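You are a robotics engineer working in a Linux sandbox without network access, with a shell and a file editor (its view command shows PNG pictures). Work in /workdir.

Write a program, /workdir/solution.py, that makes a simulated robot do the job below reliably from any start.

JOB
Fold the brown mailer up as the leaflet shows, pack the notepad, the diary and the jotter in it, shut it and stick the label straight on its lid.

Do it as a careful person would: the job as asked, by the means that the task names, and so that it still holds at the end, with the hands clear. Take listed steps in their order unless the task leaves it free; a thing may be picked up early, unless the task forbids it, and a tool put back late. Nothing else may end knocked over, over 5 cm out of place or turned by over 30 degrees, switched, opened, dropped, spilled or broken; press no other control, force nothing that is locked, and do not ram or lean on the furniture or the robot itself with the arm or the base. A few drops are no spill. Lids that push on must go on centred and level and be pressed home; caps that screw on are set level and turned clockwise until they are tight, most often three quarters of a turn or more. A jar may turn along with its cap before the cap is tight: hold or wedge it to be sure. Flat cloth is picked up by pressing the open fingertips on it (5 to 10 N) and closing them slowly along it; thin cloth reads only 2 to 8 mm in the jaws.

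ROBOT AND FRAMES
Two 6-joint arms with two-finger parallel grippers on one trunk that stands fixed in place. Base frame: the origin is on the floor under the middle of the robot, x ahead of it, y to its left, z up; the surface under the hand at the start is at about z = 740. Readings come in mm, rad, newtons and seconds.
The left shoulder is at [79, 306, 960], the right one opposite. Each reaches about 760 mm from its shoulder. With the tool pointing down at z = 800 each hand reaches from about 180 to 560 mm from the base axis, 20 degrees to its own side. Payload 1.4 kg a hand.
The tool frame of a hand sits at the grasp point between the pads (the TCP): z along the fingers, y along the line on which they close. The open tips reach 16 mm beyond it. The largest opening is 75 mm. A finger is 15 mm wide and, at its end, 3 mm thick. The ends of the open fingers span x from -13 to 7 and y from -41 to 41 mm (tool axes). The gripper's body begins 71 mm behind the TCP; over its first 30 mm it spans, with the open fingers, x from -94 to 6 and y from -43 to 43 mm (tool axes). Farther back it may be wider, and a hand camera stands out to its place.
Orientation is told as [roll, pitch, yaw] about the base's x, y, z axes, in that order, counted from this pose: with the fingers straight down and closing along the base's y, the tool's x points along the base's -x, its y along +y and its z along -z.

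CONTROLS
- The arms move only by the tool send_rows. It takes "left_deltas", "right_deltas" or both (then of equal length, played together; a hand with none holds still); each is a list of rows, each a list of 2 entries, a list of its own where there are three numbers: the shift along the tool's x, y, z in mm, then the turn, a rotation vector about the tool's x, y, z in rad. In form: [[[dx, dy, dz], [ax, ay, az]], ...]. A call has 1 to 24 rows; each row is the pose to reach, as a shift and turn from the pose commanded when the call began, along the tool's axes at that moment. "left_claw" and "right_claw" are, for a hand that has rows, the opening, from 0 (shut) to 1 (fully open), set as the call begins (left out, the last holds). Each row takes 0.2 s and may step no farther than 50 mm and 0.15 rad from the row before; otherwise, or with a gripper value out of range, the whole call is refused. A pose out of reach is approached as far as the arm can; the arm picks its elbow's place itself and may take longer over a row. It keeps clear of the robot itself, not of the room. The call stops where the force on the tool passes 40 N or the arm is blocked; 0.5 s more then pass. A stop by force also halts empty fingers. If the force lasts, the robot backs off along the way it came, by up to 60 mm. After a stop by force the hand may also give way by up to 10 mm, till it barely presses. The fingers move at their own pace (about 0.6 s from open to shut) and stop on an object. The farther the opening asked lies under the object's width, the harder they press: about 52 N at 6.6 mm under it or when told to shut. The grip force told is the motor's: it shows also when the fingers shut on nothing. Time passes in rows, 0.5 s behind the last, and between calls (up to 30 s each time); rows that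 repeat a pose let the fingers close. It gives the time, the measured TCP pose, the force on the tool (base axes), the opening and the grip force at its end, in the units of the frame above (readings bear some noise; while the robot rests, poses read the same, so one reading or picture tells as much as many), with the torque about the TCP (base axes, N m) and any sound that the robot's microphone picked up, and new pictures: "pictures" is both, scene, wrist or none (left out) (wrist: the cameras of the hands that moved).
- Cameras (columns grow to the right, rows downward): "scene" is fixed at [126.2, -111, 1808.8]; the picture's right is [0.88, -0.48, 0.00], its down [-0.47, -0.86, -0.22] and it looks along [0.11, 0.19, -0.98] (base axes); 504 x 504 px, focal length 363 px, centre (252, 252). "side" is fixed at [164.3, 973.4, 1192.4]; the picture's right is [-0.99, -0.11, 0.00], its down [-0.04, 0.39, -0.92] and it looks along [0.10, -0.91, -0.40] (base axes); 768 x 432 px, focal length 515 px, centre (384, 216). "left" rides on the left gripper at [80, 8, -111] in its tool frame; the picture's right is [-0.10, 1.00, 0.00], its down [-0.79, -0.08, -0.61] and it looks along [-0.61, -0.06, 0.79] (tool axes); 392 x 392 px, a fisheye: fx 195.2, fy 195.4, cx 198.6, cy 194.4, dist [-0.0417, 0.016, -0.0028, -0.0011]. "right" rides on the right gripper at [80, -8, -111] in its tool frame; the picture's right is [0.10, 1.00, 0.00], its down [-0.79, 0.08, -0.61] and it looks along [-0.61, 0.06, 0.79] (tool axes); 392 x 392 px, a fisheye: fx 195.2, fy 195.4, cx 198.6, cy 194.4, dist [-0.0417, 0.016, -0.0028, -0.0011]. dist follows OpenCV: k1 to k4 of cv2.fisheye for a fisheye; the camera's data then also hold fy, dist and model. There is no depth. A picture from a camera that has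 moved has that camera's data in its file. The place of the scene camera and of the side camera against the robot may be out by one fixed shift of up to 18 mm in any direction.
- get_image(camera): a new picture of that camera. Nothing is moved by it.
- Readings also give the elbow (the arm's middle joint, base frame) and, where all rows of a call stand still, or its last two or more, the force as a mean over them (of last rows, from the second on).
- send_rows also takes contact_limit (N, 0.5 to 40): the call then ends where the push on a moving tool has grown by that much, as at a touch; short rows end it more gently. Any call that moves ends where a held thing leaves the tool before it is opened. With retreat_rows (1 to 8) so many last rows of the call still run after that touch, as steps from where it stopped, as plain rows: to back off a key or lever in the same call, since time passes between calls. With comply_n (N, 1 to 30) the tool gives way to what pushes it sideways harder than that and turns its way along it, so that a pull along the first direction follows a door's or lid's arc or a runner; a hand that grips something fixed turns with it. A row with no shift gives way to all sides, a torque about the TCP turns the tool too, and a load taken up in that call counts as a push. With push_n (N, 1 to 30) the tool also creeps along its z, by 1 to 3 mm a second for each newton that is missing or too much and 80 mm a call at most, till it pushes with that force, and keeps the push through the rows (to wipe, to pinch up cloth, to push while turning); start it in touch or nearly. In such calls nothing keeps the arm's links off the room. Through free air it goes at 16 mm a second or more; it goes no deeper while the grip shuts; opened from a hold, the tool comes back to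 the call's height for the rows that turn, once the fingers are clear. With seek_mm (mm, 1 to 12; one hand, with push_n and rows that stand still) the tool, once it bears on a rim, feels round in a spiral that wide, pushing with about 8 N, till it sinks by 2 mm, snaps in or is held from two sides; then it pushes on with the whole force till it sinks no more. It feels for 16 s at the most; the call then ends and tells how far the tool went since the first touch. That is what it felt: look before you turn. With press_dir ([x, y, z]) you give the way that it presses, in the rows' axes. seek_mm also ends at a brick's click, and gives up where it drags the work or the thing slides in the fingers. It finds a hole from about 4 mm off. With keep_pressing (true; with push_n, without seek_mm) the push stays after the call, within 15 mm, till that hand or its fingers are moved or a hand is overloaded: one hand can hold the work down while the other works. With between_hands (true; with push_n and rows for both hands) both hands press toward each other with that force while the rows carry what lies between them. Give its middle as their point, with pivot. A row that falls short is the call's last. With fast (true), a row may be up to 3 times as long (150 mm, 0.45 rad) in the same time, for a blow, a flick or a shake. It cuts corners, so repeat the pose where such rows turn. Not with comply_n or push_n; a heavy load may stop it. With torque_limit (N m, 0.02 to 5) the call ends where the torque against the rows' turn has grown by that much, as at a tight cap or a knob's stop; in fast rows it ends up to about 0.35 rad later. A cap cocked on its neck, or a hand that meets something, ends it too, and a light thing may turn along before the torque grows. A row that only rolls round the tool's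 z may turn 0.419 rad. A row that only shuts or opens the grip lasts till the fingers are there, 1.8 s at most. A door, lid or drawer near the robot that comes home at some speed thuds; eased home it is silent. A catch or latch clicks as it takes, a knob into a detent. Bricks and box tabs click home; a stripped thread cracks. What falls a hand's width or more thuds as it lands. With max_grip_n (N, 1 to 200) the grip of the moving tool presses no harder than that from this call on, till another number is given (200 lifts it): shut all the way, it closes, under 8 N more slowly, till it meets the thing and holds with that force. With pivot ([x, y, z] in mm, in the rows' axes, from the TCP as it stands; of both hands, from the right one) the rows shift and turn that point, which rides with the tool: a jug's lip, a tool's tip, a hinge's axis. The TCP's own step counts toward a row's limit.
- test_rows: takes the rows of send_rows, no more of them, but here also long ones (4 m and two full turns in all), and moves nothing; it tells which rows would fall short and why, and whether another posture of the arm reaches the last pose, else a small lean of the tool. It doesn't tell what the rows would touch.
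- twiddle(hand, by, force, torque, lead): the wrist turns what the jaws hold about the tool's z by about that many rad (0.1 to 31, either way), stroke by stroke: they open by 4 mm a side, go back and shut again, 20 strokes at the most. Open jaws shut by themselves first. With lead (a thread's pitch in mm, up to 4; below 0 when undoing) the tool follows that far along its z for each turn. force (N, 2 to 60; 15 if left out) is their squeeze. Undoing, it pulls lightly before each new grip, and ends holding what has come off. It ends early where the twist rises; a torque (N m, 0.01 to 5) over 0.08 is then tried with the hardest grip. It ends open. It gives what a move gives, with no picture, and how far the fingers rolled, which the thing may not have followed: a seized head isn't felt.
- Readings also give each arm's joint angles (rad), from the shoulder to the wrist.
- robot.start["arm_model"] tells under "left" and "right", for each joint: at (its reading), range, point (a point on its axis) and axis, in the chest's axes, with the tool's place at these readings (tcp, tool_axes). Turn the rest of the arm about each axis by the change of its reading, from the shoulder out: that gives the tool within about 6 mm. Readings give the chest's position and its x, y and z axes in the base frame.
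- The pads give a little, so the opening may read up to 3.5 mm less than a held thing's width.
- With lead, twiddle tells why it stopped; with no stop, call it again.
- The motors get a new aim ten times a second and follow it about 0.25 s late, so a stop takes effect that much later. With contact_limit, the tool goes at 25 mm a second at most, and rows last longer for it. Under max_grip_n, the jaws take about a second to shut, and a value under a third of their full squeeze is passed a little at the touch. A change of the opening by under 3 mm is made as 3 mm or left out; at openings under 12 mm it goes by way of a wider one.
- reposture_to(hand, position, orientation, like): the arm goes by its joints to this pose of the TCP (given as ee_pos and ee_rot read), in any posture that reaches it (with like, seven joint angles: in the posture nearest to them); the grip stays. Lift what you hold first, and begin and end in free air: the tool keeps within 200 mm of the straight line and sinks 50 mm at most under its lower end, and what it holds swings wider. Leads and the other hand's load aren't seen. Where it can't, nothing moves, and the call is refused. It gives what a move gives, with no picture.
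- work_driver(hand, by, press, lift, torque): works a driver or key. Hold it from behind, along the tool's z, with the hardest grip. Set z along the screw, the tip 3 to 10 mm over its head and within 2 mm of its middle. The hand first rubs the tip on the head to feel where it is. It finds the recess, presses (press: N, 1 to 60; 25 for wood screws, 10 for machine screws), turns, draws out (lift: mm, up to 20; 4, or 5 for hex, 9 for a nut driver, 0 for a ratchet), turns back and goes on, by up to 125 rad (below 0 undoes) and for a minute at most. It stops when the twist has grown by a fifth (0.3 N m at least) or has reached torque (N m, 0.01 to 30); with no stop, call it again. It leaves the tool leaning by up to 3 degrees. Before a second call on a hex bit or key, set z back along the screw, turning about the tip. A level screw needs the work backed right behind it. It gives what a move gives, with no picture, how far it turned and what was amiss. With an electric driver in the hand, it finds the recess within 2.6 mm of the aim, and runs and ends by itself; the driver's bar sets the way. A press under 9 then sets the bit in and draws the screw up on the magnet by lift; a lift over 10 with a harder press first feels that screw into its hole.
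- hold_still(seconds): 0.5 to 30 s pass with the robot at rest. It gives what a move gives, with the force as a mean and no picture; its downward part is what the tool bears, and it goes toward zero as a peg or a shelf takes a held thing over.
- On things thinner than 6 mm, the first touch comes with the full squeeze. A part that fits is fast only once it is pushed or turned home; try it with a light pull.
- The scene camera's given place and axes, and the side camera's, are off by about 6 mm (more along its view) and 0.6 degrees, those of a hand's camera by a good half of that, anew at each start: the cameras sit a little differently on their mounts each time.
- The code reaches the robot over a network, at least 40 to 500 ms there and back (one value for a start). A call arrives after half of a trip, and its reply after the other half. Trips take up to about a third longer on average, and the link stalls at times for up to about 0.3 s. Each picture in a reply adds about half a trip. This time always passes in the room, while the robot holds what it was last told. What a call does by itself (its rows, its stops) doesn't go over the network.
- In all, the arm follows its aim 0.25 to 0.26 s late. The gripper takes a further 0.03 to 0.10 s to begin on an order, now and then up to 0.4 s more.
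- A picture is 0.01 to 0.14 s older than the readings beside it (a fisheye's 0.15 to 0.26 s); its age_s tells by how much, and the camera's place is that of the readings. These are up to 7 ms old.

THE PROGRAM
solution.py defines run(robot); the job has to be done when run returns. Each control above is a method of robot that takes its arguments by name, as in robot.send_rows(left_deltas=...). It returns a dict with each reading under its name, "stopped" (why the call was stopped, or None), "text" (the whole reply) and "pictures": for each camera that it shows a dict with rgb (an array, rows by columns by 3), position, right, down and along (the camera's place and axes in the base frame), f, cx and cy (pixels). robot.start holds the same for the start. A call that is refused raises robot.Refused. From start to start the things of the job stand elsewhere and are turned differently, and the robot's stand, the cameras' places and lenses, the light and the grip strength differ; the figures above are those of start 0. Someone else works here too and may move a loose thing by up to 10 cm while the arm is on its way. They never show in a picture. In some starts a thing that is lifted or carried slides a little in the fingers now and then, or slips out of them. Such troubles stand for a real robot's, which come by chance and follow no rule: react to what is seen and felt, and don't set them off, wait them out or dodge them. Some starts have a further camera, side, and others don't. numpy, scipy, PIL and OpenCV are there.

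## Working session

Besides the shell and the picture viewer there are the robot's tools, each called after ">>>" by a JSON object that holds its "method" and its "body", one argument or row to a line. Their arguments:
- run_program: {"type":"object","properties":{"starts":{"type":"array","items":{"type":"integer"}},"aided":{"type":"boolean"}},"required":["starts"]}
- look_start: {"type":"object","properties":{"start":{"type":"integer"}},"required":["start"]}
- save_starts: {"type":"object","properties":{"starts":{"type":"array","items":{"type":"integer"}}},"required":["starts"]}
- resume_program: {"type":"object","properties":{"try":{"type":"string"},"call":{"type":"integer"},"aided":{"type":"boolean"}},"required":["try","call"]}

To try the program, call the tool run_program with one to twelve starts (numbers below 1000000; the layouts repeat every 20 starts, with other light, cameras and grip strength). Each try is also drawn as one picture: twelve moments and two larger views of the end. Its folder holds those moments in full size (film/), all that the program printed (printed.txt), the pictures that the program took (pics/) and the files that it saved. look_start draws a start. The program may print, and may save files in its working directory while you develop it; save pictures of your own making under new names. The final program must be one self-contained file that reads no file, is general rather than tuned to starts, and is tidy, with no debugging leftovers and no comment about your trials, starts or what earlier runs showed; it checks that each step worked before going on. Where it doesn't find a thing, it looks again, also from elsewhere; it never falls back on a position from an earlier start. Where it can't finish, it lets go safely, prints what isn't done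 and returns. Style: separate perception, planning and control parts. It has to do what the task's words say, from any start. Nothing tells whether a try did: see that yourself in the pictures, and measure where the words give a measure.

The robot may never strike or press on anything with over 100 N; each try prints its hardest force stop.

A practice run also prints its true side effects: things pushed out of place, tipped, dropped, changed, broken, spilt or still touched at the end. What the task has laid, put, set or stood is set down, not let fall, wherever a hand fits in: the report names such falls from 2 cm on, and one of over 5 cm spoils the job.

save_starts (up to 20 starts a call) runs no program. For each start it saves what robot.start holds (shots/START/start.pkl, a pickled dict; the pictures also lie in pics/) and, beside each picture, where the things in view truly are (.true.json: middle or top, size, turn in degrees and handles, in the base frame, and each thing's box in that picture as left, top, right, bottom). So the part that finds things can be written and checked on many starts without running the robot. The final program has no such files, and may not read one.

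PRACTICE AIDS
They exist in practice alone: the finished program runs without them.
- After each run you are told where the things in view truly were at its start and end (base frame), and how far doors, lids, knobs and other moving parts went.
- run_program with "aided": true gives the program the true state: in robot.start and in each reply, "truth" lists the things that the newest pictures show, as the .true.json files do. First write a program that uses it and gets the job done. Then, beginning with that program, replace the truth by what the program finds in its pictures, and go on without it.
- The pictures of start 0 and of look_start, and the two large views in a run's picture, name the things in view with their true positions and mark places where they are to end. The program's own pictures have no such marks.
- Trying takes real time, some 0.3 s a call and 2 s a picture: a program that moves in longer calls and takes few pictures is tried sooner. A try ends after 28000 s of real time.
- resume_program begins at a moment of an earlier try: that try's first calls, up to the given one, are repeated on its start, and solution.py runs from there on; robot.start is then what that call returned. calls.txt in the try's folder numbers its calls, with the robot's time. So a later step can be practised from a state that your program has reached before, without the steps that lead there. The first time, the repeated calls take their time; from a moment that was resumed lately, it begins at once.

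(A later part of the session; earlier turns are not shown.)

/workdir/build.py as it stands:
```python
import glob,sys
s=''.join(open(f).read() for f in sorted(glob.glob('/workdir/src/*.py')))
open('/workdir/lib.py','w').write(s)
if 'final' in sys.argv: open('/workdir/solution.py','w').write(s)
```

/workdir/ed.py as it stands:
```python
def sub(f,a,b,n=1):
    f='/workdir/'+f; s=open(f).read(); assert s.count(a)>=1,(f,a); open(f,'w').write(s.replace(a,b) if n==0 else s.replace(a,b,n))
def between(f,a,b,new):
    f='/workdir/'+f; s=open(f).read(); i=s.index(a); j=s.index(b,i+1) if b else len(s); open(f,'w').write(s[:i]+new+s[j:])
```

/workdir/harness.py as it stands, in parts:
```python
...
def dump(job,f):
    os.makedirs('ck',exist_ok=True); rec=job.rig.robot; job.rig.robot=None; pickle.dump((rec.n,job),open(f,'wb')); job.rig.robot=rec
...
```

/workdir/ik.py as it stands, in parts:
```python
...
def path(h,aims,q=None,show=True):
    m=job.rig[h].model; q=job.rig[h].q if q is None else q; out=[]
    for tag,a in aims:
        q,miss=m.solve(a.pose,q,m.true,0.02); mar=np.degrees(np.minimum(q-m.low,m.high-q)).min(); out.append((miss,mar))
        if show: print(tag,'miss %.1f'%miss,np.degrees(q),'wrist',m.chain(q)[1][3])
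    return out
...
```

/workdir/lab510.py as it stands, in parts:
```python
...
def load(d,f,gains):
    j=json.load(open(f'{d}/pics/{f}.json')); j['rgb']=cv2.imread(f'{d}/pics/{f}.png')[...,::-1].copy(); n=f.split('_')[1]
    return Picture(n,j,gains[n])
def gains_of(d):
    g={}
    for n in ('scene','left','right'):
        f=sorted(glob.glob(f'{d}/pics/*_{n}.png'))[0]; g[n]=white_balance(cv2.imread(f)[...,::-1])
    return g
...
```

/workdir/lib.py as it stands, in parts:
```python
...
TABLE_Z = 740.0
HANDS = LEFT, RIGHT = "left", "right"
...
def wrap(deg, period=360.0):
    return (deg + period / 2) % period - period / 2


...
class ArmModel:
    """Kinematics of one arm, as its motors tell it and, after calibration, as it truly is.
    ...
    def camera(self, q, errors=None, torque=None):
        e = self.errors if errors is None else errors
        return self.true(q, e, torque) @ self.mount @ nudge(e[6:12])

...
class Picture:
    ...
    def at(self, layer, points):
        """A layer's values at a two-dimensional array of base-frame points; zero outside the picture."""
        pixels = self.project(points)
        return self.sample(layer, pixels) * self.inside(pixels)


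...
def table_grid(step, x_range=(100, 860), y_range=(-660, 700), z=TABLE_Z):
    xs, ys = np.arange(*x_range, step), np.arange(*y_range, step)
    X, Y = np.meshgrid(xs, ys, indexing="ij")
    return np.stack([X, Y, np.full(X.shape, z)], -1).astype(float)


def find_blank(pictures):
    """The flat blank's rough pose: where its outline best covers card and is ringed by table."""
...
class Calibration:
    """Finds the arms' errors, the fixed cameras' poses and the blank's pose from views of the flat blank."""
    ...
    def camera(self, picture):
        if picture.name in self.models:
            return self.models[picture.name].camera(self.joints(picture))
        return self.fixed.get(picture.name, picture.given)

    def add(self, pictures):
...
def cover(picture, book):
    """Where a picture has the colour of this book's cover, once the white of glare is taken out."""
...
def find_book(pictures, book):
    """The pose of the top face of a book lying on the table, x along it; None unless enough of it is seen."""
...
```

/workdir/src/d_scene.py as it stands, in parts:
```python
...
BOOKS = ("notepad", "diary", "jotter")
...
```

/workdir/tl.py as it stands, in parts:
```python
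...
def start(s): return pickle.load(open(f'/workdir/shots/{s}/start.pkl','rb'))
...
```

```bash
cd /workdir; ls runs/178_start603/pics | head -30; cat runs/178_start603/printed.txt | head -30; grep -n "def find_book" -A90 src/d_scene.py | head -220
```

```text
000_left.json
000_left.png
000_right.json
000_right.png
000_scene.json
000_scene.png
000_side.json
000_side.png
002_scene.json
002_scene.png
003_left.json
003_left.png
004_right.json
004_right.png
006_left.json
006_left.png
007_right.json
007_right.png
010_left.json
010_left.png
011_right.json
011_right.png
013_left.json
013_left.png
014_right.json
014_right.png
017_left.json
017_left.png
018_right.json
018_right.png
Trying again: not found: notepad.
Trying again: not found: notepad.
Stopped: not found: notepad.
Not done: find the things; slide the books out of the way; lay the blank straight; raise the back wall; raise the front wall; fold the ears in; fold the right wall; fold the left wall; pack the books; fold the lid's flaps; shut the lid; stick the label on.
163:def find_book(pictures, book):
164-    """The pose of the top face of a book lying on the table, x along it; None unless enough of it is seen."""
165-    step, lettering, fringe, votes = 2.0, np.ones((9, 9), np.uint8), np.ones((3, 3), np.uint8), []
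166-    grid = table_grid(step, (120, 780), (-250, 720), TABLE_Z + BOOK[2])
167-    for p in pictures:
168-        own = cv2.morphologyEx(cover(p, book).astype(np.uint8), cv2.MORPH_OPEN, fringe) > 0
169-        glare = np.interp(np.divide(*whiteness(p)), (1.15, 1.6), (0, 1))
170-        bare = (p.table & (p.yellow < 0.2 - 0.12 * glare) | p.card) & ~own
171-        clear = [p.at(bare, grid - (0, 0, depth)) for depth in (0, BOOK[2] - 3)]
172-        clear = np.maximum(*(cv2.morphologyEx(layer, cv2.MORPH_OPEN, lettering) for layer in clear))
173-        trust = np.minimum(np.interp(p.light, (140, 190), (1, 0.15)), 1 - 0.7 * glare)
174-        weight = steepness(p, grid) ** 6 * p.at(trust, grid)
175-        votes.append((p.at(own, grid) - 2 * clear).clip(-1, 1) * weight)
176-    evidence = sum(votes) / (sum(map(np.abs, votes)) + 0.03)
177-    points, normals = outline_samples(rectangle(BOOK), step)
178-
179-    def placed(x):
180-        return Pose((x[0], x[1], grid[0, 0, 2]), rz(x[2]))
181-
182-    def ring(x, gaps):
183-        cells = (laid(placed(x), points + np.reshape(gaps, (-1, 1, 1)) * normals) - grid[0, 0]) / step
184-        return Picture.sample(evidence, cells[..., 1::-1]).mean(0)
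185-
186-    def blur(x):
187-        return (ring(x, (2, 4, 7)) - ring(x, (-2, -4, -7, -12))).mean()
188-
189-    def fitted(seed):
190-        shifts = range(-24, 25, 8)
191-        x = min((vec(seed[0] + a, seed[1] + b, yaw) for a in shifts for b in shifts for yaw in range(0, 180, 15)),
192-                key=blur)
193-        return minimize(blur, x, method="Nelder-Mead",
194-                        options={"initial_simplex": x + 4 * np.eye(4, 3), "xatol": 0.1}).x
195-
196-    def plausible(x):
197-        sides = np.array([[ring(x, (5, 9))[normals[:, axis] * sign > 0.9].mean() for sign in (1, -1)]
198-                          for axis in (0, 1)])
199-        return sides.min(1).max() < -0.4 and sides.max() < 0.2 and ring(x, (-5, -12, -20)).mean() > 0.35
200-
201-    share, fits = cv2.blur(evidence.clip(0), (25, 25)), []
202-    while len(fits) < 3 and share.max() > 0.25:
203-        seed = grid[np.unravel_index(share.argmax(), share.shape)]
204-        share[np.linalg.norm(grid - seed, axis=-1) < 80] = 0
205-        fits.append(fitted(seed))
206-    return next((placed(x) for x in sorted(fits, key=blur) if plausible(x)), None)
207-
208-
209-def steepness(picture, grid):
210-    """1 where a camera looks straight down on a point, 0 where it sees it from the side."""
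211-    ray = picture.pose.p - grid
212-    return ray[..., 2].clip(0) / np.linalg.norm(ray, axis=-1)
213-
214-
215-def paleness(picture):
216-    """From -1 for black to 1 for white paper, and 0 for coloured things."""
217-    usual = np.median(picture.light[picture.table]) if picture.table.any() else 100.0
218-    grey = np.hypot(picture.warm, picture.yellow) < np.where(picture.light > usual, 0.17, 0.45)
219-    return np.clip((picture.light / usual - 1.1) * 2.2, -1, 1) * (grey & ~picture.table)
220-
221-
222-def find_label(pictures):
223-    """The label's pose on its black feeder, x pointing away from the overhanging end; None if not seen."""
224-    step, half = 3.0, 40
225-    grid = table_grid(step, (60, 820), (-720, 20), TABLE_Z + FEEDER[2])
226-    weights = [steepness(p, grid) ** 4 * p.inside(p.project(grid)) for p in pictures]
227-    evidence = sum(w * p.at(paleness(p), grid) for p, w in zip(pictures, weights)) / (sum(weights) + 0.02)
228-    cells = np.stack(np.meshgrid(*[np.arange(-half, half + 1) * step] * 2, indexing="ij"), -1)
229-    best = (0.0, None)
230-    for yaw in np.arange(-60, 60.1, 3.0):
231-        local = cells @ rz(yaw)[:2, :2]
232-        paper = (np.abs(local) < LABEL / 2).all(-1)
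233-        black = (np.abs(local - (FEEDER_OFFSET, 0)) < FEEDER[:2] / 2).all(-1) & ~paper
234-        light, dark = (cv2.matchTemplate(evidence.astype(np.float32), (m / m.sum()).astype(np.float32), cv2.TM_CCORR)
235-                       for m in (paper, black))
236-        score = np.sqrt(light.clip(0) * (-dark).clip(0))
237-        i, j = np.unravel_index(score.argmax(), score.shape)
238-        if score[i, j] > best[0]:
239-            best = (score[i, j], Pose(grid[i + half, j + half], rz(yaw)))
240-    return best[1] if best[0] > 0.2 else None
241-
242-
243-def fit_label(picture, pose, on_feeder=False):
244-    """The label's pose in this pose's plane at which the paleness drops most sharply at its rim, and that drop.
245-
246-    Off its feeder, what is dark at the rim is a finger that hides it.
247-    """
248-    points, normals = outline_samples(rectangle(LABEL), 2.0)
249-    unprinted = cv2.morphologyEx(paleness(picture).astype(np.float32), cv2.MORPH_CLOSE, np.ones((7, 7), np.uint8))
250-    fingers = ((unprinted < -0.3) & (not on_feeder)).astype(np.float32)
251-
252-    def drop(x, band, unknown=0.5):
253-        rings = laid(pose @ nudge(x), points + band * vec(-1, -0.5, 0.5, 1)[:, None, None] * normals)
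```

View /workdir/runs/178_start603/film.png

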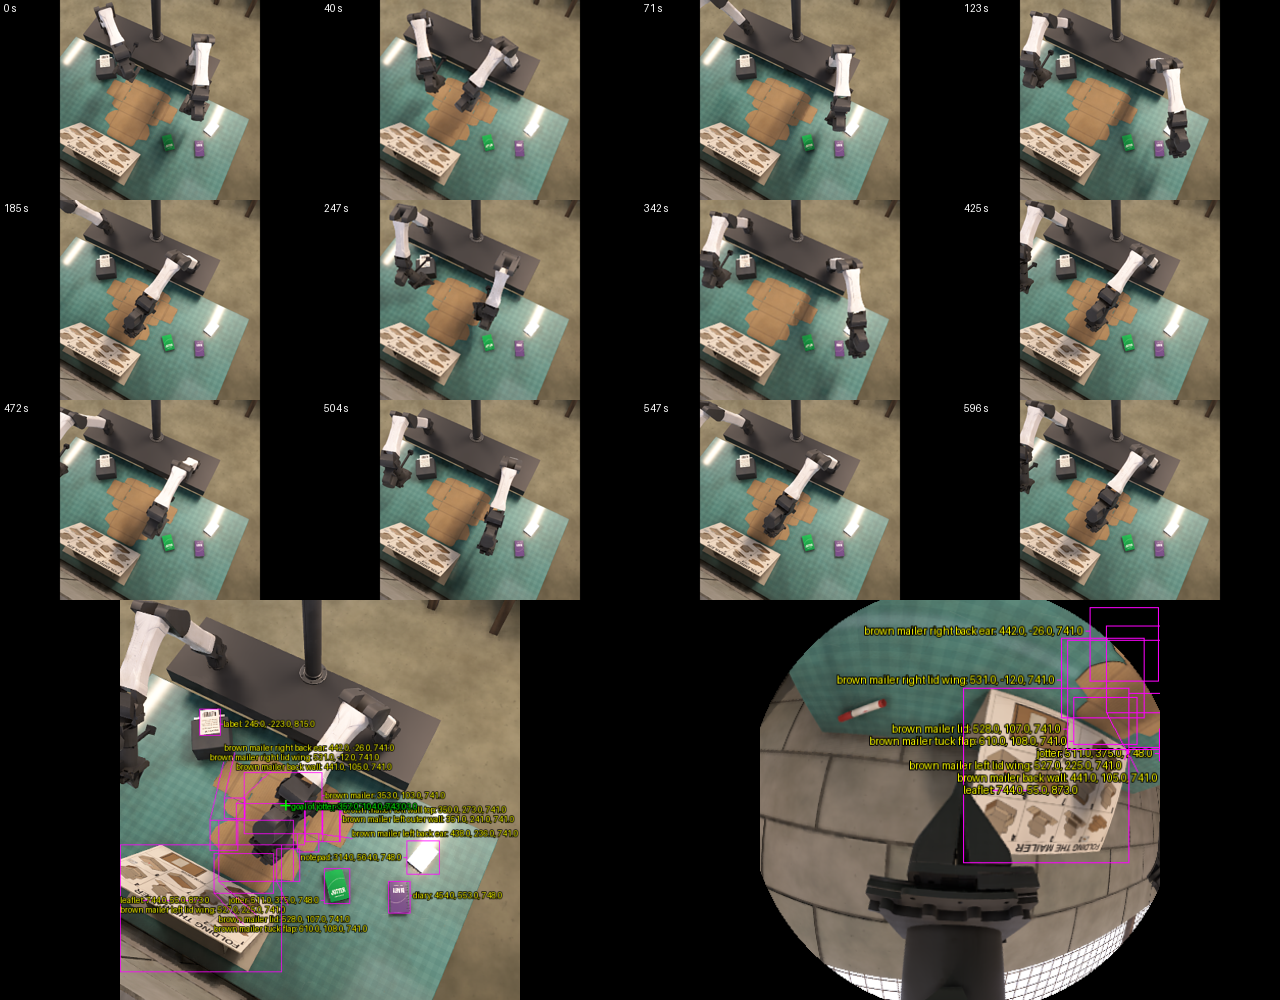

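```bash
cd /workdir; ls runs/178_start603/pics/*.png | xargs -n1 basename | tr '\n' ' '; sed -n 135,162p src/d_scene.py; grep -n "def survey" -B3 -A75 src/*.py | head -150; cat lab510.py | head -40
```

```text
000_left.png 000_right.png 000_scene.png 000_side.png 002_scene.png 003_left.png 004_right.png 006_left.png 007_right.png 010_left.png 011_right.png 013_left.png 014_right.png 017_left.png 018_right.png 020_left.png 021_right.png 024_left.png 025_right.png 028_left.png 029_right.png 031_left.png 032_right.png 036_scene.png 037_left.png 038_right.png 040_scene.png 041_left.png 042_right.png 045_scene.png 046_left.png 047_right.png 050_scene.png 051_left.png 052_right.png 055_scene.png 056_left.png 057_right.png 060_left.png 061_scene.png 064_left.png 065_scene.png 068_left.png 069_scene.png 072_right.png 073_scene.png 076_right.png 077_scene.png 080_right.png 081_scene.png 087_scene.png 088_left.png 089_right.png 091_scene.png 092_left.png 093_right.png 095_left.png 096_right.png 098_left.png 099_right.png 101_left.png 102_right.png 105_left.png 106_right.png 108_left.png 109_right.png 111_left.png 112_right.png 114_left.png 115_right.png 118_left.png 119_right.png 122_scene.png 123_left.png 124_right.png 126_scene.png 127_left.png 128_right.png 130_scene.png 131_left.png 132_right.png 134_scene.png 135_left.png 136_right.png 138_scene.png 139_left.png 140_right.png 142_left.png 143_scene.png 146_left.png 147_scene.png 149_left.png 150_scene.png 152_right.png 153_scene.png 155_right.png 156_scene.png 158_right.png 159_scene.png 164_scene.png 165_left.png 166_right.png 168_scene.png 169_left.png 170_right.png 172_left.png 173_right.png 175_left.png 176_right.png 178_left.png 179_right.png 181_left.png 182_right.png 184_left.png 185_right.png 187_left.png 188_right.png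 191_left.png 192_right.png 194_left.png 195_right.png 198_scene.png 199_left.png 200_right.png 202_scene.png 203_left.png 204_right.png 206_scene.png 207_left.png 208_right.png 210_scene.png 211_left.png 212_right.png 214_scene.png 215_left.png 216_right.png 218_left.png 219_scene.png 221_left.png 222_scene.png 224_left.png 225_scene.png 227_right.png 228_scene.png 230_right.png 231_scene.png 233_right.png 234_scene.png     return *fitted(x), matched / max(drawn, 1)


# ---- Books, label and free table ---------------------------------------------

BOOKS = ("notepad", "diary", "jotter")
BOOK = vec(90, 56, 16)
LABEL = vec(90, 62)
FEEDER = vec(118, 120, 75)
FEEDER_OFFSET = 39.0                # from the label's middle to the feeder's, along the label


def whiteness(picture):
    """How much white each pixel has, and how much the table has where there is no glare."""
    white = picture.smooth.min(2)
    return white, np.median(white[picture.table]) if picture.table.any() else 255.0


def cover(picture, book):
    """Where a picture has the colour of this book's cover, once the white of glare is taken out."""
    white, usual = whiteness(picture)
    warm, yellow = tints(picture.smooth - (white - 1.2 * usual).clip(0)[..., None])
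    colours = {"notepad": (warm < -0.25) & (yellow < -0.22) & (warm + 2 * yellow < -1.0),
               "diary": (warm > 0.1) & (yellow < -0.25),
               "jotter": (warm < -0.25) & (yellow > np.interp(picture.light, (120, 170), (0.3, 0.16)))}
    return (picture.light > 20) & colours[book]


src/g_worker.py-230-             ((10, 130, 100), (30, 0, 40)), ((-30, 170, 110), (-50, -10, 5)), ((30, 100, 100), (0, 10, 15)))
src/g_worker.py-231-    CLOSE_VIEWS = (((20, 100, 40), (-45, 15, 25)), ((0, 90, 35), (0, 0, 10)))
src/g_worker.py-232-
src/g_worker.py:233:    def survey(self):
src/g_worker.py-234-        scene = self.scene
src/g_worker.py-235-        pictures = self.calibrate() or self.calibrate()
src/g_worker.py-236-        if not pictures:
src/g_worker.py-237-            raise Failed("the flat mailer is not found lying still")
src/g_worker.py-238-        far = (self.look_at(hand, vec(x, y * SIDE[hand], TABLE_Z + 60)) for hand in HANDS for x, y in self.FAR_SPOTS)
src/g_worker.py-239-        for count, more in enumerate(chain(self.look_round(), far)):
src/g_worker.py-240-            pictures += more
src/g_worker.py-241-            scene.books = {book: find_book(pictures, book) for book in BOOKS}
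src/g_worker.py-242-            scene.label = find_label(pictures)
src/g_worker.py-243-            if count and scene.label and all(scene.books.values()):
src/g_worker.py-244-                outlines = [laid(self.box, panel[3]) for panel in PANELS.values()]
src/g_worker.py-245-                scene.table = FreeTable(pictures, outlines + [footprint(p, BOOK + 8) for p in scene.books.values()])
src/g_worker.py-246-                return
src/g_worker.py-247-        raise Failed("not found: " + ", ".join(n for n, p in {**scene.books, "label": scene.label}.items() if not p))
src/g_worker.py-248-
src/g_worker.py-249-    def look_round(self):
src/g_worker.py-250-        for x, y in self.LOOKOUTS:
src/g_worker.py-251-            self.rig.move({hand: self.rig[hand].route(Aim((x, y * SIDE[hand], TABLE_Z + 200), hand_axes()))
src/g_worker.py-252-                           for hand in HANDS}, rest=1, claws=dict.fromkeys(HANDS, 0))
src/g_worker.py-253-            yield self.scene.look("scene", *HANDS)
src/g_worker.py-254-
src/g_worker.py-255-    def calibrate(self):
src/g_worker.py-256-        """Gives the hand cameras' pictures, or None if the blank is not seen or has been moved meanwhile."""
src/g_worker.py-257-        rig, scene, first = self.rig, self.scene, []
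src/g_worker.py-258-        for more in self.look_round():
src/g_worker.py-259-            first += more
src/g_worker.py-260-            scene.box = find_blank(first)
src/g_worker.py-261-            if scene.box:
src/g_worker.py-262-                break
src/g_worker.py-263-        else:
src/g_worker.py-264-            return None
src/g_worker.py-265-        scene.calibration = calibration = Calibration({hand: rig[hand].model for hand in HANDS}, scene.box)
src/g_worker.py-266-        calibration.add(first[-3:-2])
src/g_worker.py-267-        x, y = np.clip(scene.box.p[0], 330, 370), scene.box.p[1]
src/g_worker.py-268-        pictures = []
src/g_worker.py-269-        for views, frame in ((self.VIEWS, on_table(x, 0.6 * y, 0)), (self.CLOSE_VIEWS, on_table(x, y, 0))):
src/g_worker.py-270-            for view in views:
src/g_worker.py-271-                rig.move({hand: self.aim(hand, *view, frame=frame) for hand in HANDS}, rest=1)
src/g_worker.py-272-                pictures += scene.look(*HANDS)
src/g_worker.py-273-                calibration.add(pictures[-2:])
src/g_worker.py-274-        calibration.add(first[-2:])
src/g_worker.py-275-        self.lift_off(HANDS, 110)
src/g_worker.py-276-        for picture in pictures:
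src/g_worker.py-277-            picture.pose = calibration.camera(picture)
src/g_worker.py-278-        scene.box = calibration.mailer
src/g_worker.py-279-        now, _, share = track(next(self.look_round()), [0.5, 1.5, 1.5], scene.box, scene.folds, (), 24)
src/g_worker.py-280-        return pictures if share > 0.3 and self.stands_at(now, 5, 2) else None
import json,glob,sys,cv2,numpy as np
from lib import *
np.set_printoptions(precision=0,suppress=True,linewidth=200)
def load(d,f,gains):
    j=json.load(open(f'{d}/pics/{f}.json')); j['rgb']=cv2.imread(f'{d}/pics/{f}.png')[...,::-1].copy(); n=f.split('_')[1]
    return Picture(n,j,gains[n])
def gains_of(d):
    g={}
    for n in ('scene','left','right'):
        f=sorted(glob.glob(f'{d}/pics/*_{n}.png'))[0]; g[n]=white_balance(cv2.imread(f)[...,::-1])
    return g
if __name__=='__main__':
    d='runs/177_start510'; g=gains_of(d); print(sorted(glob.glob(d+'/pics/*.png'))[:4],g)
    true=Pose((357,-345,815),rz(-36)); tiles=[]
    for n in (488,491,494,497,508,511,514,517,528,531,534,537):
        ps=[load(d,f'{n}_right',g),load(d,f'{n+1}_scene',g)]
        f=find_label(ps); s,drop=fit_label(ps[0],f or true,True); s2,d2=fit_label(ps[0],true,True)
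        print(n,ps[0].pose.p,'find',f and (f.p,round(f.yaw)),'fit',s.p,round(s.yaw),round(drop,2),'from truth',s2.p,round(s2.yaw),round(d2,2),'usual',np.median(ps[0].light[ps[0].table]))
        if n in (488,491,508,537):
            pl=((paleness(ps[0])+1)*127).astype(np.uint8); tiles.append(np.vstack([ps[0].rgb[...,::-1],cv2.cvtColor(pl,cv2.COLOR_GRAY2BGR)]))
    cv2.imwrite('v510.png',np.hstack(tiles))
```

```bash
cd /workdir; python3 - <<'E'
import glob,cv2,numpy as np,os
fs=sorted(glob.glob('runs/178_start603/pics/*.png'))
fs=[f for f in fs if 'right' not in f][:24]
t=[]
for f in fs:
    im=cv2.resize(cv2.imread(f),(300,300)); cv2.putText(im,os.path.basename(f)[:-4],(3,14),0,0.5,(0,255,255),1); t.append(im)
while len(t)%6: t.append(np.zeros_like(t[0]))
cv2.imwrite('m603.png',np.vstack([np.hstack(t[i:i+6]) for i in range(0,len(t),6)]))
E
```

```text
(no output)
```

View /workdir/m603.png

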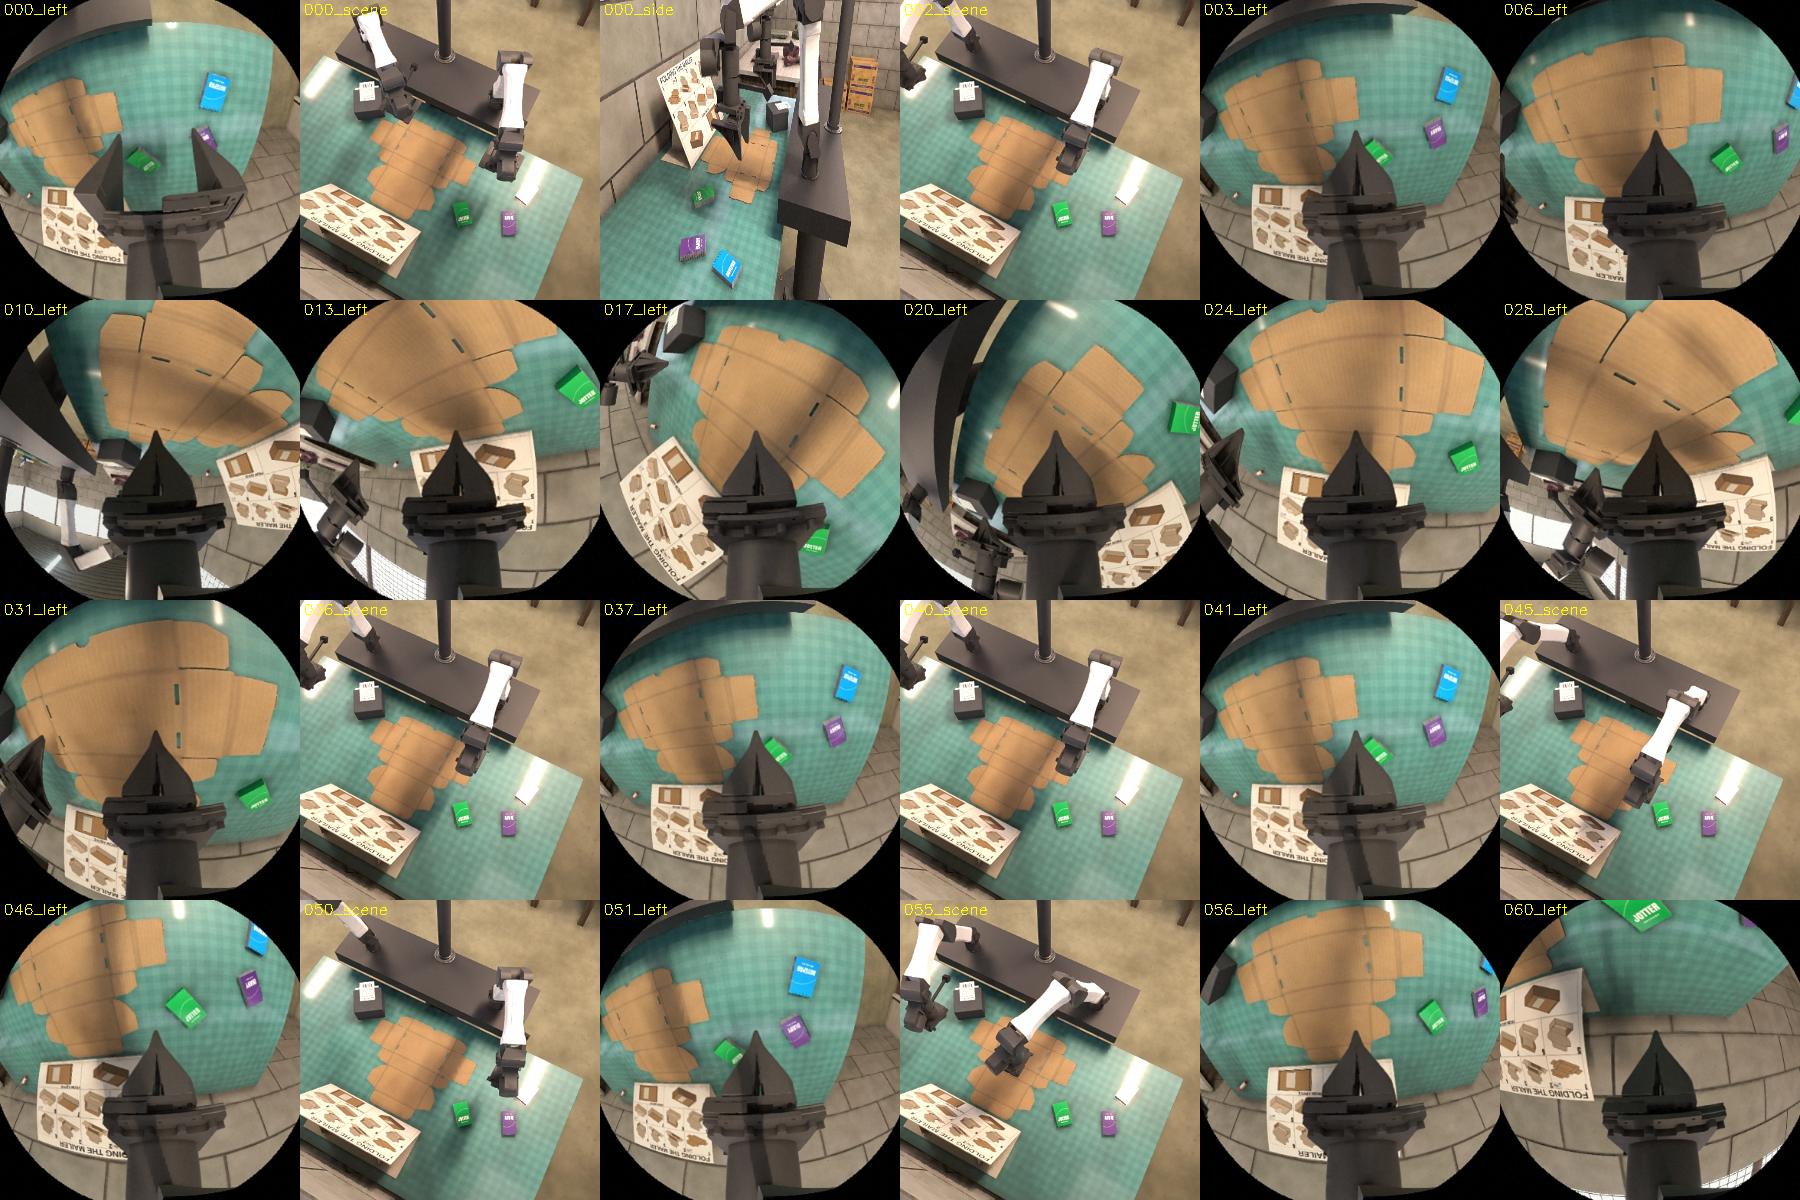

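```bash
cd /workdir; cat tuck524.py | head -40; grep -n "class Picture" -A62 src/c_vision.py; grep -n "find_book" src/*.py; python3 build.py >/dev/null; nproc
```

```text
from lab510 import *
import pickle,os
d='runs/177_start524'; g=gains_of(d); start=pickle.load(open('shots/4/start.pkl','rb'))
models={h:ArmModel(start,h) for h in HANDS}
L=lambda *n:[load(d,x,g) for x in n]
first=L('002_scene','003_left','004_right'); box=find_blank(first); cal=Calibration(models,box); cal.add(first[:1])
for a,b in ((6,7),(10,11),(13,14),(17,18),(21,22),(24,26),(28,29),(32,33)): cal.add(L(f'{a:03d}_left',f'{b:03d}_right'))
print('blank',cal.mailer.p,cal.mailer.yaw)
names=sorted(os.path.basename(f)[:-4] for f in glob.glob(d+'/pics/*.png'))
folds=dict.fromkeys([*CREASES,'tilt'],0.0); lock={**on_the(LEFT,LOCKED_SIDE),**on_the(RIGHT,LOCKED_SIDE),'front':90.,'back':90.}; folds.update(lock)
box=on_table(355,0,-2); tiles=[]
for n in (428,436,450,457,464,473,476,483):
    i=names.index(f'{n}_scene'); ps=L(*names[i:i+3])
    for p in ps: p.pose=cal.camera(p)
    ch=['tuck'] if n>440 else ['lid']
    box,f,share=track(ps,[0.5,2.7,1.5],box,{**folds,**({'tuck':74} if n>440 else {})},ch,24,set(lock))
    print(n,box.p[:2],round(box.yaw),{k:round(f[k]) for k in ('tuck','lid','left wing','right wing')},round(share,2))
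    if n in (450,464,473):
        row=[]
        for p in ps:
            im=p.rgb[...,::-1].copy(); k=392/im.shape[0]; im=cv2.resize(im,None,fx=k*1.3,fy=k*1.3)
            for rim in np.split((p.project(SHAPE.outlines(box,f))*k*1.3).astype(np.int32),SHAPE.cuts): cv2.polylines(im,[rim],True,(0,255,255),1)
            row.append(im[:509,:509])
        tiles.append(np.hstack(row))
cv2.imwrite('v524b.png',np.vstack(tiles))
25:class Picture:
26-    """A camera's picture with its lens, its pose (as given, and as calibrated) and its colour classes."""
27-
28-    def __init__(self, name, data, gains):
29-        self.name = name
30-        self.rgb = np.asarray(data["rgb"])
31-        axes = np.column_stack([data["right"], data["down"], data["along"]])
32-        self.given = self.pose = Pose(data["position"], Rotation.from_matrix(axes).as_matrix())
33-        self.focal = vec(data["f"], data.get("fy", data["f"]))
34-        self.centre = vec(data["cx"], data["cy"]) - 0.5
35-        self.dist = np.array(data["dist"], float) if data.get("model") == "fisheye" else None
36-        self.smooth = (cv2.GaussianBlur(self.rgb.astype(np.float32), (0, 0), 0.6) + 2.0) * gains
37-        self.light = self.smooth.mean(2)
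38-        self.warm, self.yellow = warm, yellow = tints(self.smooth)
39-        teal = warm < np.interp(self.light, (50, 100), (-0.17, -0.07))
40-        self.table = teal & (warm > -0.8) & (yellow > -0.2) & (yellow < 0.2) & (self.light > 22)
41-        self.card = (warm > 0.11) & (warm + yellow > 0.33) & (yellow > 0.15) & (self.light > 25)
42-        self.evidence = cv2.resize(self.card.astype(np.float32) - self.table, None, fx=0.5, fy=0.5,
43-                                   interpolation=cv2.INTER_AREA)
44-
45-    def project(self, points, pose=None):
46-        """The pixels of base-frame points."""
47-        pose = pose or self.pose
48-        local = (np.asarray(points, float) - pose.p) @ pose.R
49-        if self.dist is None:
50-            return self.centre + self.focal * local[..., :2] / np.maximum(local[..., 2:], 1.0)
51-        radius = np.hypot(local[..., 0], local[..., 1]) + 1e-9
52-        angle = np.arctan2(radius, local[..., 2])
53-        return self.centre + self.focal * local[..., :2] * (self._bent(np.minimum(angle, 1.7)) / radius)[..., None]
54-
55-    def _bent(self, angle):
56-        k, t = self.dist, angle * angle
57-        return angle * (1 + t * (k[0] + t * (k[1] + t * (k[2] + t * k[3]))))
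58-
59-    def ground(self):
60-        """Where the rays of every other pixel meet the table's plane; far off for those that do not."""
61-        rows, columns = np.indices(self.evidence.shape)
62-        flat = (np.stack([columns, rows], -1) * 2 + 0.5 - self.centre) / self.focal
63-        radius = np.linalg.norm(flat, axis=-1, keepdims=True) + 1e-9
64-        angles = np.linspace(0, 1.7, 60)
65-        angle = np.arctan(radius) if self.dist is None else np.interp(radius, self._bent(angles), angles)
66-        rays = np.concatenate([flat / radius * np.sin(angle), np.cos(angle)], -1) @ self.pose.R.T
67-        return self.pose.p + rays * (self.pose.p[2] - TABLE_Z) / np.maximum(-rays[..., 2:], 1e-3)
68-
69-    def inside(self, pixels):
70-        height, width = self.light.shape
71-        ok = ((pixels >= 2) & (pixels <= (width - 3, height - 3))).all(-1)
72-        if self.dist is not None:
73-            ok &= np.linalg.norm(pixels - self.centre, axis=-1) < 192
74-        return ok
75-
76-    @staticmethod
77-    def sample(layer, pixels):
78-        """A layer's values at a two-dimensional array of pixels."""
79-        return cv2.remap(layer.astype(np.float32, copy=False), np.asarray(pixels, np.float32), None, cv2.INTER_LINEAR)
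80-
81-    def at(self, layer, points):
82-        """A layer's values at a two-dimensional array of base-frame points; zero outside the picture."""
83-        pixels = self.project(points)
84-        return self.sample(layer, pixels) * self.inside(pixels)
85-
86-
87-class Shape:
src/d_scene.py:163:def find_book(pictures, book):
src/g_worker.py:241:            scene.books = {book: find_book(pictures, book) for book in BOOKS}
src/i_packer.py:16:        found = find_book(pictures, book) if pictures else None
src/i_packer.py:20:                found = find_book(pictures, book)
src/i_packer.py:26:                books[other] = find_book(pictures, other) or books[other]
2
```

```bash
cd /workdir; sed -n 1,40p src/i_packer.py; cat > b603.py <<'E'
from lab510 import *
import pickle,os
def survey_pics(d,layout,upto=None):
    g=gains_of(d); start=pickle.load(open(f'shots/{layout}/start.pkl','rb'))
    models={h:ArmModel(start,h) for h in HANDS}
    names=sorted((os.path.basename(f)[:-4] for f in glob.glob(d+'/pics/*.png')),key=lambda n:(int(n.split('_')[0]),n))
    names=[n for n in names if not n.startswith('000')]
    L=lambda n:[load(d,x,g) for x in n]
    first=[];i=0
    while True:
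        first+=L(names[i:i+3]); i+=3
        box=find_blank(first)
        if box: break
    cal=Calibration(models,box); cal.add(first[-3:-2]); ps=[]
    for k in range(8):
        two=L(names[i:i+2]); i+=2; cal.add(two); ps+=two
    cal.add(first[-2:]); i+=3
    rounds=[]
    while names[i].endswith('scene') and len(rounds)<4:
        rounds.append(L(names[i:i+3])); i+=3
    for p in ps+sum(rounds,[]): p.pose=cal.camera(p)
    return ps,rounds
if __name__=='__main__':
    ps,rounds=survey_pics('runs/178_start603',3)
    pickle.dump((ps,rounds),open('p603.pkl','wb'))
    for k in range(1,len(rounds)+1):
        allp=ps+sum(rounds[:k],[])
        for name,sel in (('all',allp),('hands',[p for p in allp if p.name!='scene'])):
            f=find_book(sel,'notepad'); print(k,name,f and (f.p,round(f.yaw)))
    tiles=[]
    for r in rounds:
        col=[]
        for p in r[:2]:
            grid=table_grid(1.0,(200,430),(450,680),TABLE_Z+16)
            im=np.dstack([p.at(p.rgb[...,c],grid) for c in (2,1,0)]).astype(np.uint8)
            own=(p.at(cover(p,'notepad'),grid)*255).astype(np.uint8); tb=(p.at(p.table|p.card,grid)*255).astype(np.uint8)
            col.append(np.hstack([im,np.dstack([own,tb,0*tb])]))
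        tiles.append(np.hstack(col))
    cv2.imwrite('v603.png',np.vstack(tiles))
E
time python3 b603.py
```

```text
class Packer(Worker):
    """Slides the books out of the mailer's way and, later, stacks them in it; the left hand does both."""

    def others(self, book, among=BOOKS):
        return [self.scene.books[name] for name in among if name != book]

    def grasp(self, book, among=BOOKS):
        return plan_grasp(self.rig[LEFT].model, self.scene.books[book], self.others(book, among))

    def sight(self, book, among, pictures=None):
        """Find a book again, searching for it if need be; tells whether it lay where it was thought to be."""
        books = self.scene.books
        before = books[book]
        found = find_book(pictures, book) if pictures else None
        for point in (before.p, *((x, y, before.p[2]) for x, y in ((450, 330), (300, 330), (560, 230), (430, 480)))):
            if not found:
                pictures = self.look_at(LEFT, vec(*point))
                found = find_book(pictures, book)
        if not found:
            raise Failed(f"the {book} is not found")
        books[book] = found
        for other in among:
            if other != book and np.linalg.norm(books[other].p - found.p) < 220:
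                books[other] = find_book(pictures, other) or books[other]
        return np.linalg.norm(found.p - before.p) < 12 and abs(wrap(found.yaw - before.yaw, 180)) < 10

    def make_room(self):
        scene, stations = self.scene, Stations(self.scene)

        def room(points, at_goal=True):
            if at_goal:
                return stations.room_for_books(self.box, points)
            return clearance(BLANK_PATCHES, [self.box], points)

        for least in [10] * 7 + [0] * 3:
            books = [b for b in BOOKS if room(footprint(scene.books[b], BOOK)) < least or not self.grasp(b)]
            if not books:
                return
1 all None
1 hands (array([308., 566., 756.]), 168)
2 all None
2 hands (array([308., 566., 756.]), 167)
3 all None
3 hands (array([309., 566., 756.]), 167)
4 all None
4 hands (array([309., 566., 756.]), 167)
real	0m26.222s
user	0m22.780s
sys	0m4.151s
```

View /workdir/v603.png

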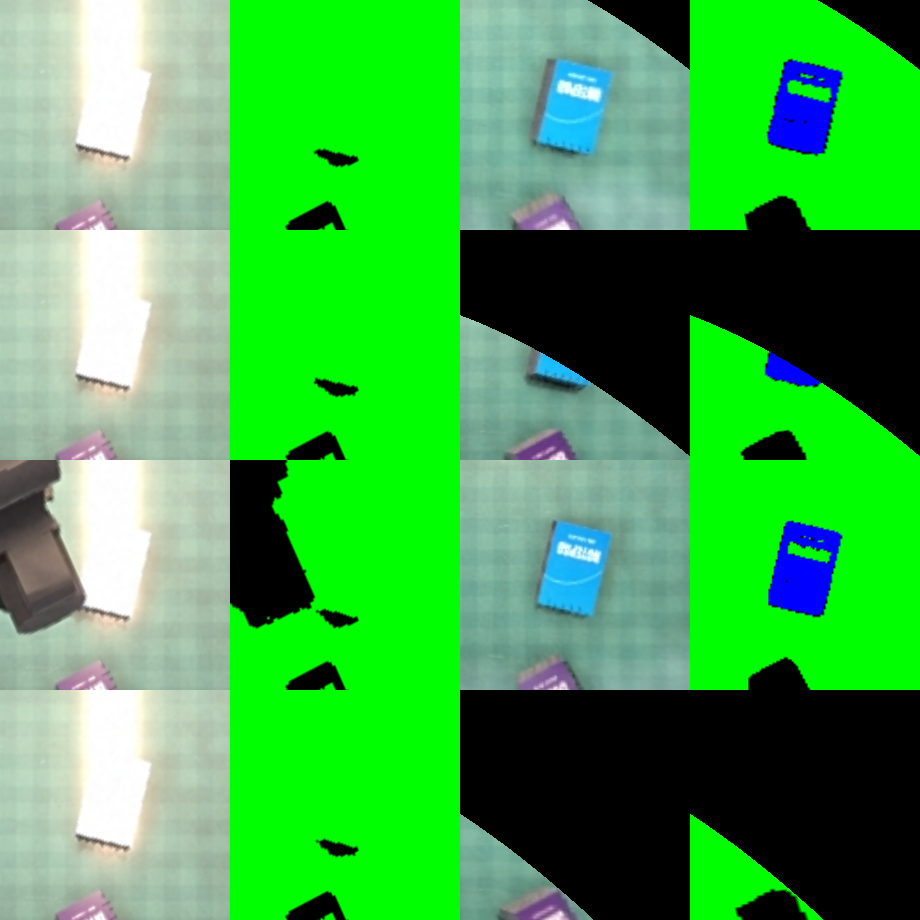

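```bash
cd /workdir; python3 - <<'E'
from ed import *
sub('src/d_scene.py','''        trust = np.minimum(np.interp(p.light, (140, 190), (1, 0.15)), 1 - 0.7 * glare)
''','''        burnt_out = np.interp(p.rgb.min(2), (215, 240), (0, 1))
        trust = np.minimum(np.interp(p.light, (140, 190), (1, 0.15)), 1 - 0.7 * glare) * (1 - burnt_out)
''')
E
python3 build.py; cat > b603b.py <<'E'
from lab510 import *
import pickle,sys,os,final_178 as old
if sys.argv[1]=='603':
    ps,rounds=pickle.load(open('p603.pkl','rb'))
    for k in range(1,5):
        allp=ps+sum(rounds[:k],[])
        print(k,[(lambda f:f and (f.p[:2],round(f.yaw)))(find_book(allp,b)) for b in BOOKS])
    for r in rounds:
        f=find_book(r[:2],'notepad'); print('pair',f and (f.p,round(f.yaw)))
else:
    ds=sorted(glob.glob('runs/17[678]_start*'))[int(sys.argv[1])::2]
    for d in ds:
        g=gains_of(d)
        names=sorted((os.path.basename(f)[:-4] for f in glob.glob(d+'/pics/*.png')),key=lambda n:(int(n.split('_')[0]),n))
        names=[n for n in names if not n.startswith('000')][22:28]
        ps=[load(d,n,g) for n in names]; out=[]
        for b in BOOKS:
            n,o=find_book(ps,b),old.find_book(ps,b)
            out.append(f'{np.linalg.norm(n.p-o.p):.1f}/{wrap(n.yaw-o.yaw,180):.1f}' if n and o else f'new {bool(n)} old {bool(o)}')
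        print(d,out,flush=True)
E
time python3 b603b.py 603; (OMP_NUM_THREADS=1 timeout 200 python3 b603b.py 0 > o0.txt & OMP_NUM_THREADS=1 timeout 200 python3 b603b.py 1 > o1.txt; wait); cat o0.txt o1.txt
```

```text
1 [(array([307., 565.]), 167), (array([451., 550.]), 27), (array([507., 372.]), 42)]
2 [(array([307., 565.]), 167), (array([451., 550.]), 27), (array([506., 372.]), 41)]
3 [(array([308., 566.]), 167), (array([452., 550.]), 27), (array([507., 372.]), 42)]
4 [(array([308., 566.]), 166), (array([452., 550.]), 27), (array([507., 372.]), 42)]
pair (array([307., 565., 756.]), 167)
pair None
pair (array([309., 565., 756.]), 166)
pair None
runs/176_start401 ['0.0/0.0', '0.0/0.0', '0.0/0.0']
runs/176_start404 ['0.0/0.0', '0.1/0.0', '0.1/0.0']
runs/176_start406 ['0.0/0.0', '0.0/0.0', '0.0/0.0']
runs/176_start409 ['0.0/0.0', 'new False old False', '0.0/0.0']
runs/176_start415 ['0.0/0.0', '0.0/0.1', '0.0/0.0']
runs/176_start417 ['0.1/-0.1', 'new False old False', '0.0/0.0']
runs/177_start500 ['0.2/0.0', 'new False old False', '0.1/-0.1']
runs/177_start507 ['0.0/0.0', '0.0/0.0', '0.0/0.0']
runs/177_start511 ['0.0/0.0', '0.0/0.0', '0.0/0.0']
runs/177_start514 ['0.0/0.0', '0.1/-0.0', '0.0/0.0']
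runs/177_start524 ['0.0/0.0', '0.0/0.0', '0.0/0.0']
runs/177_start535 ['new False old False', 'new False old False', 'new False old False']
runs/178_start510 ['0.0/0.1', '0.0/0.0', '0.0/-0.1']
runs/178_start601 ['0.0/0.0', '0.0/0.0', '0.0/0.0']
runs/178_start604 ['0.0/0.0', '0.0/0.0', '0.0/0.0']
runs/178_start609 ['new False old True', '0.1/0.2', '0.1/0.1']
runs/178_start612 ['0.0/0.0', '0.0/0.0', '0.0/0.0']
runs/178_start617 ['0.0/0.0', '0.0/0.0', '0.4/0.2']
runs/176_start402 ['new False old False', 'new False old False', 'new False old False']
runs/176_start405 ['0.0/-0.1', '0.0/0.0', '0.0/0.0']
runs/176_start408 ['0.0/0.0', '0.1/0.1', '0.0/0.0']
runs/176_start412 ['0.0/0.0', '0.2/0.0', 'new False old False']
runs/176_start416 ['0.0/0.0', '0.0/0.0', '0.0/0.0']
runs/176_start418 ['new False old False', '0.0/0.0', '0.0/0.0']
runs/177_start503 ['0.0/0.0', '0.0/0.0', 'new False old False']
runs/177_start510 ['0.4/-1.2', '0.0/-0.0', '0.0/0.0']
runs/177_start513 ['0.1/-0.0', '0.0/0.0', '0.0/0.0']
runs/177_start519 ['0.0/0.0', '0.0/0.0', '0.0/0.0']
runs/177_start526 ['0.0/0.0', '0.2/-0.1', 'new False old False']
runs/177_start538 ['0.0/0.0', '0.1/-0.1', '0.1/0.0']
runs/178_start600 ['0.0/0.0', '0.0/0.0', '0.0/0.0']
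runs/178_start603 ['new False old False', 'new False old False', '0.0/0.0']
runs/178_start606 ['0.0/0.0', '0.0/0.0', '0.0/0.0']
runs/178_start610 ['0.0/-0.0', '0.0/0.0', '0.0/0.0']
runs/178_start615 ['0.1/-0.0', '0.0/0.0', '0.1/-0.0']
runs/178_start619 ['0.1/-0.0', '0.0/0.0', '0.0/-0.0']
real	0m35.410s
user	0m30.039s
sys	0m6.538s
```

```bash
cd /workdir; cat > b609.py <<'E'
from b603 import *
import final_178 as old
ps,rounds=survey_pics('runs/178_start609',9); print(len(rounds))
s=lambda f:f and (f.p[:2],round(f.yaw))
for k in range(1,len(rounds)+1):
    allp=ps+sum(rounds[:k],[]); print(k,'new',s(find_book(allp,'notepad')),'old',s(old.find_book(allp,'notepad')),'hands',s(find_book([p for p in allp if p.name!='scene'],'notepad')))
f=old.find_book(ps+sum(rounds,[]),'notepad'); tiles=[]
for r in rounds[:3]:
    col=[]
    for p in r[:2]:
        grid=table_grid(1.0,(f.p[0]-110,f.p[0]+110),(f.p[1]-110,f.p[1]+110),TABLE_Z+16)
        im=np.dstack([p.at(p.rgb[...,c],grid) for c in (2,1,0)]).astype(np.uint8)
        own=(p.at(cover(p,'notepad'),grid)*255).astype(np.uint8); tb=(p.at(p.table|p.card,grid)*255).astype(np.uint8); bo=(p.at(np.interp(p.rgb.min(2),(215,240),(0,255)),grid)).astype(np.uint8)
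        col.append(np.hstack([im,np.dstack([own,tb,bo])]))
    tiles.append(np.hstack(col))
cv2.imwrite('v609.png',np.vstack(tiles))
E
python3 b609.py
```

```text
2
1 new (array([477., 273.]), 151) old (array([477., 273.]), 151) hands (array([477., 273.]), 150)
2 new (array([477., 273.]), 150) old (array([477., 272.]), 150) hands (array([477., 273.]), 150)
```

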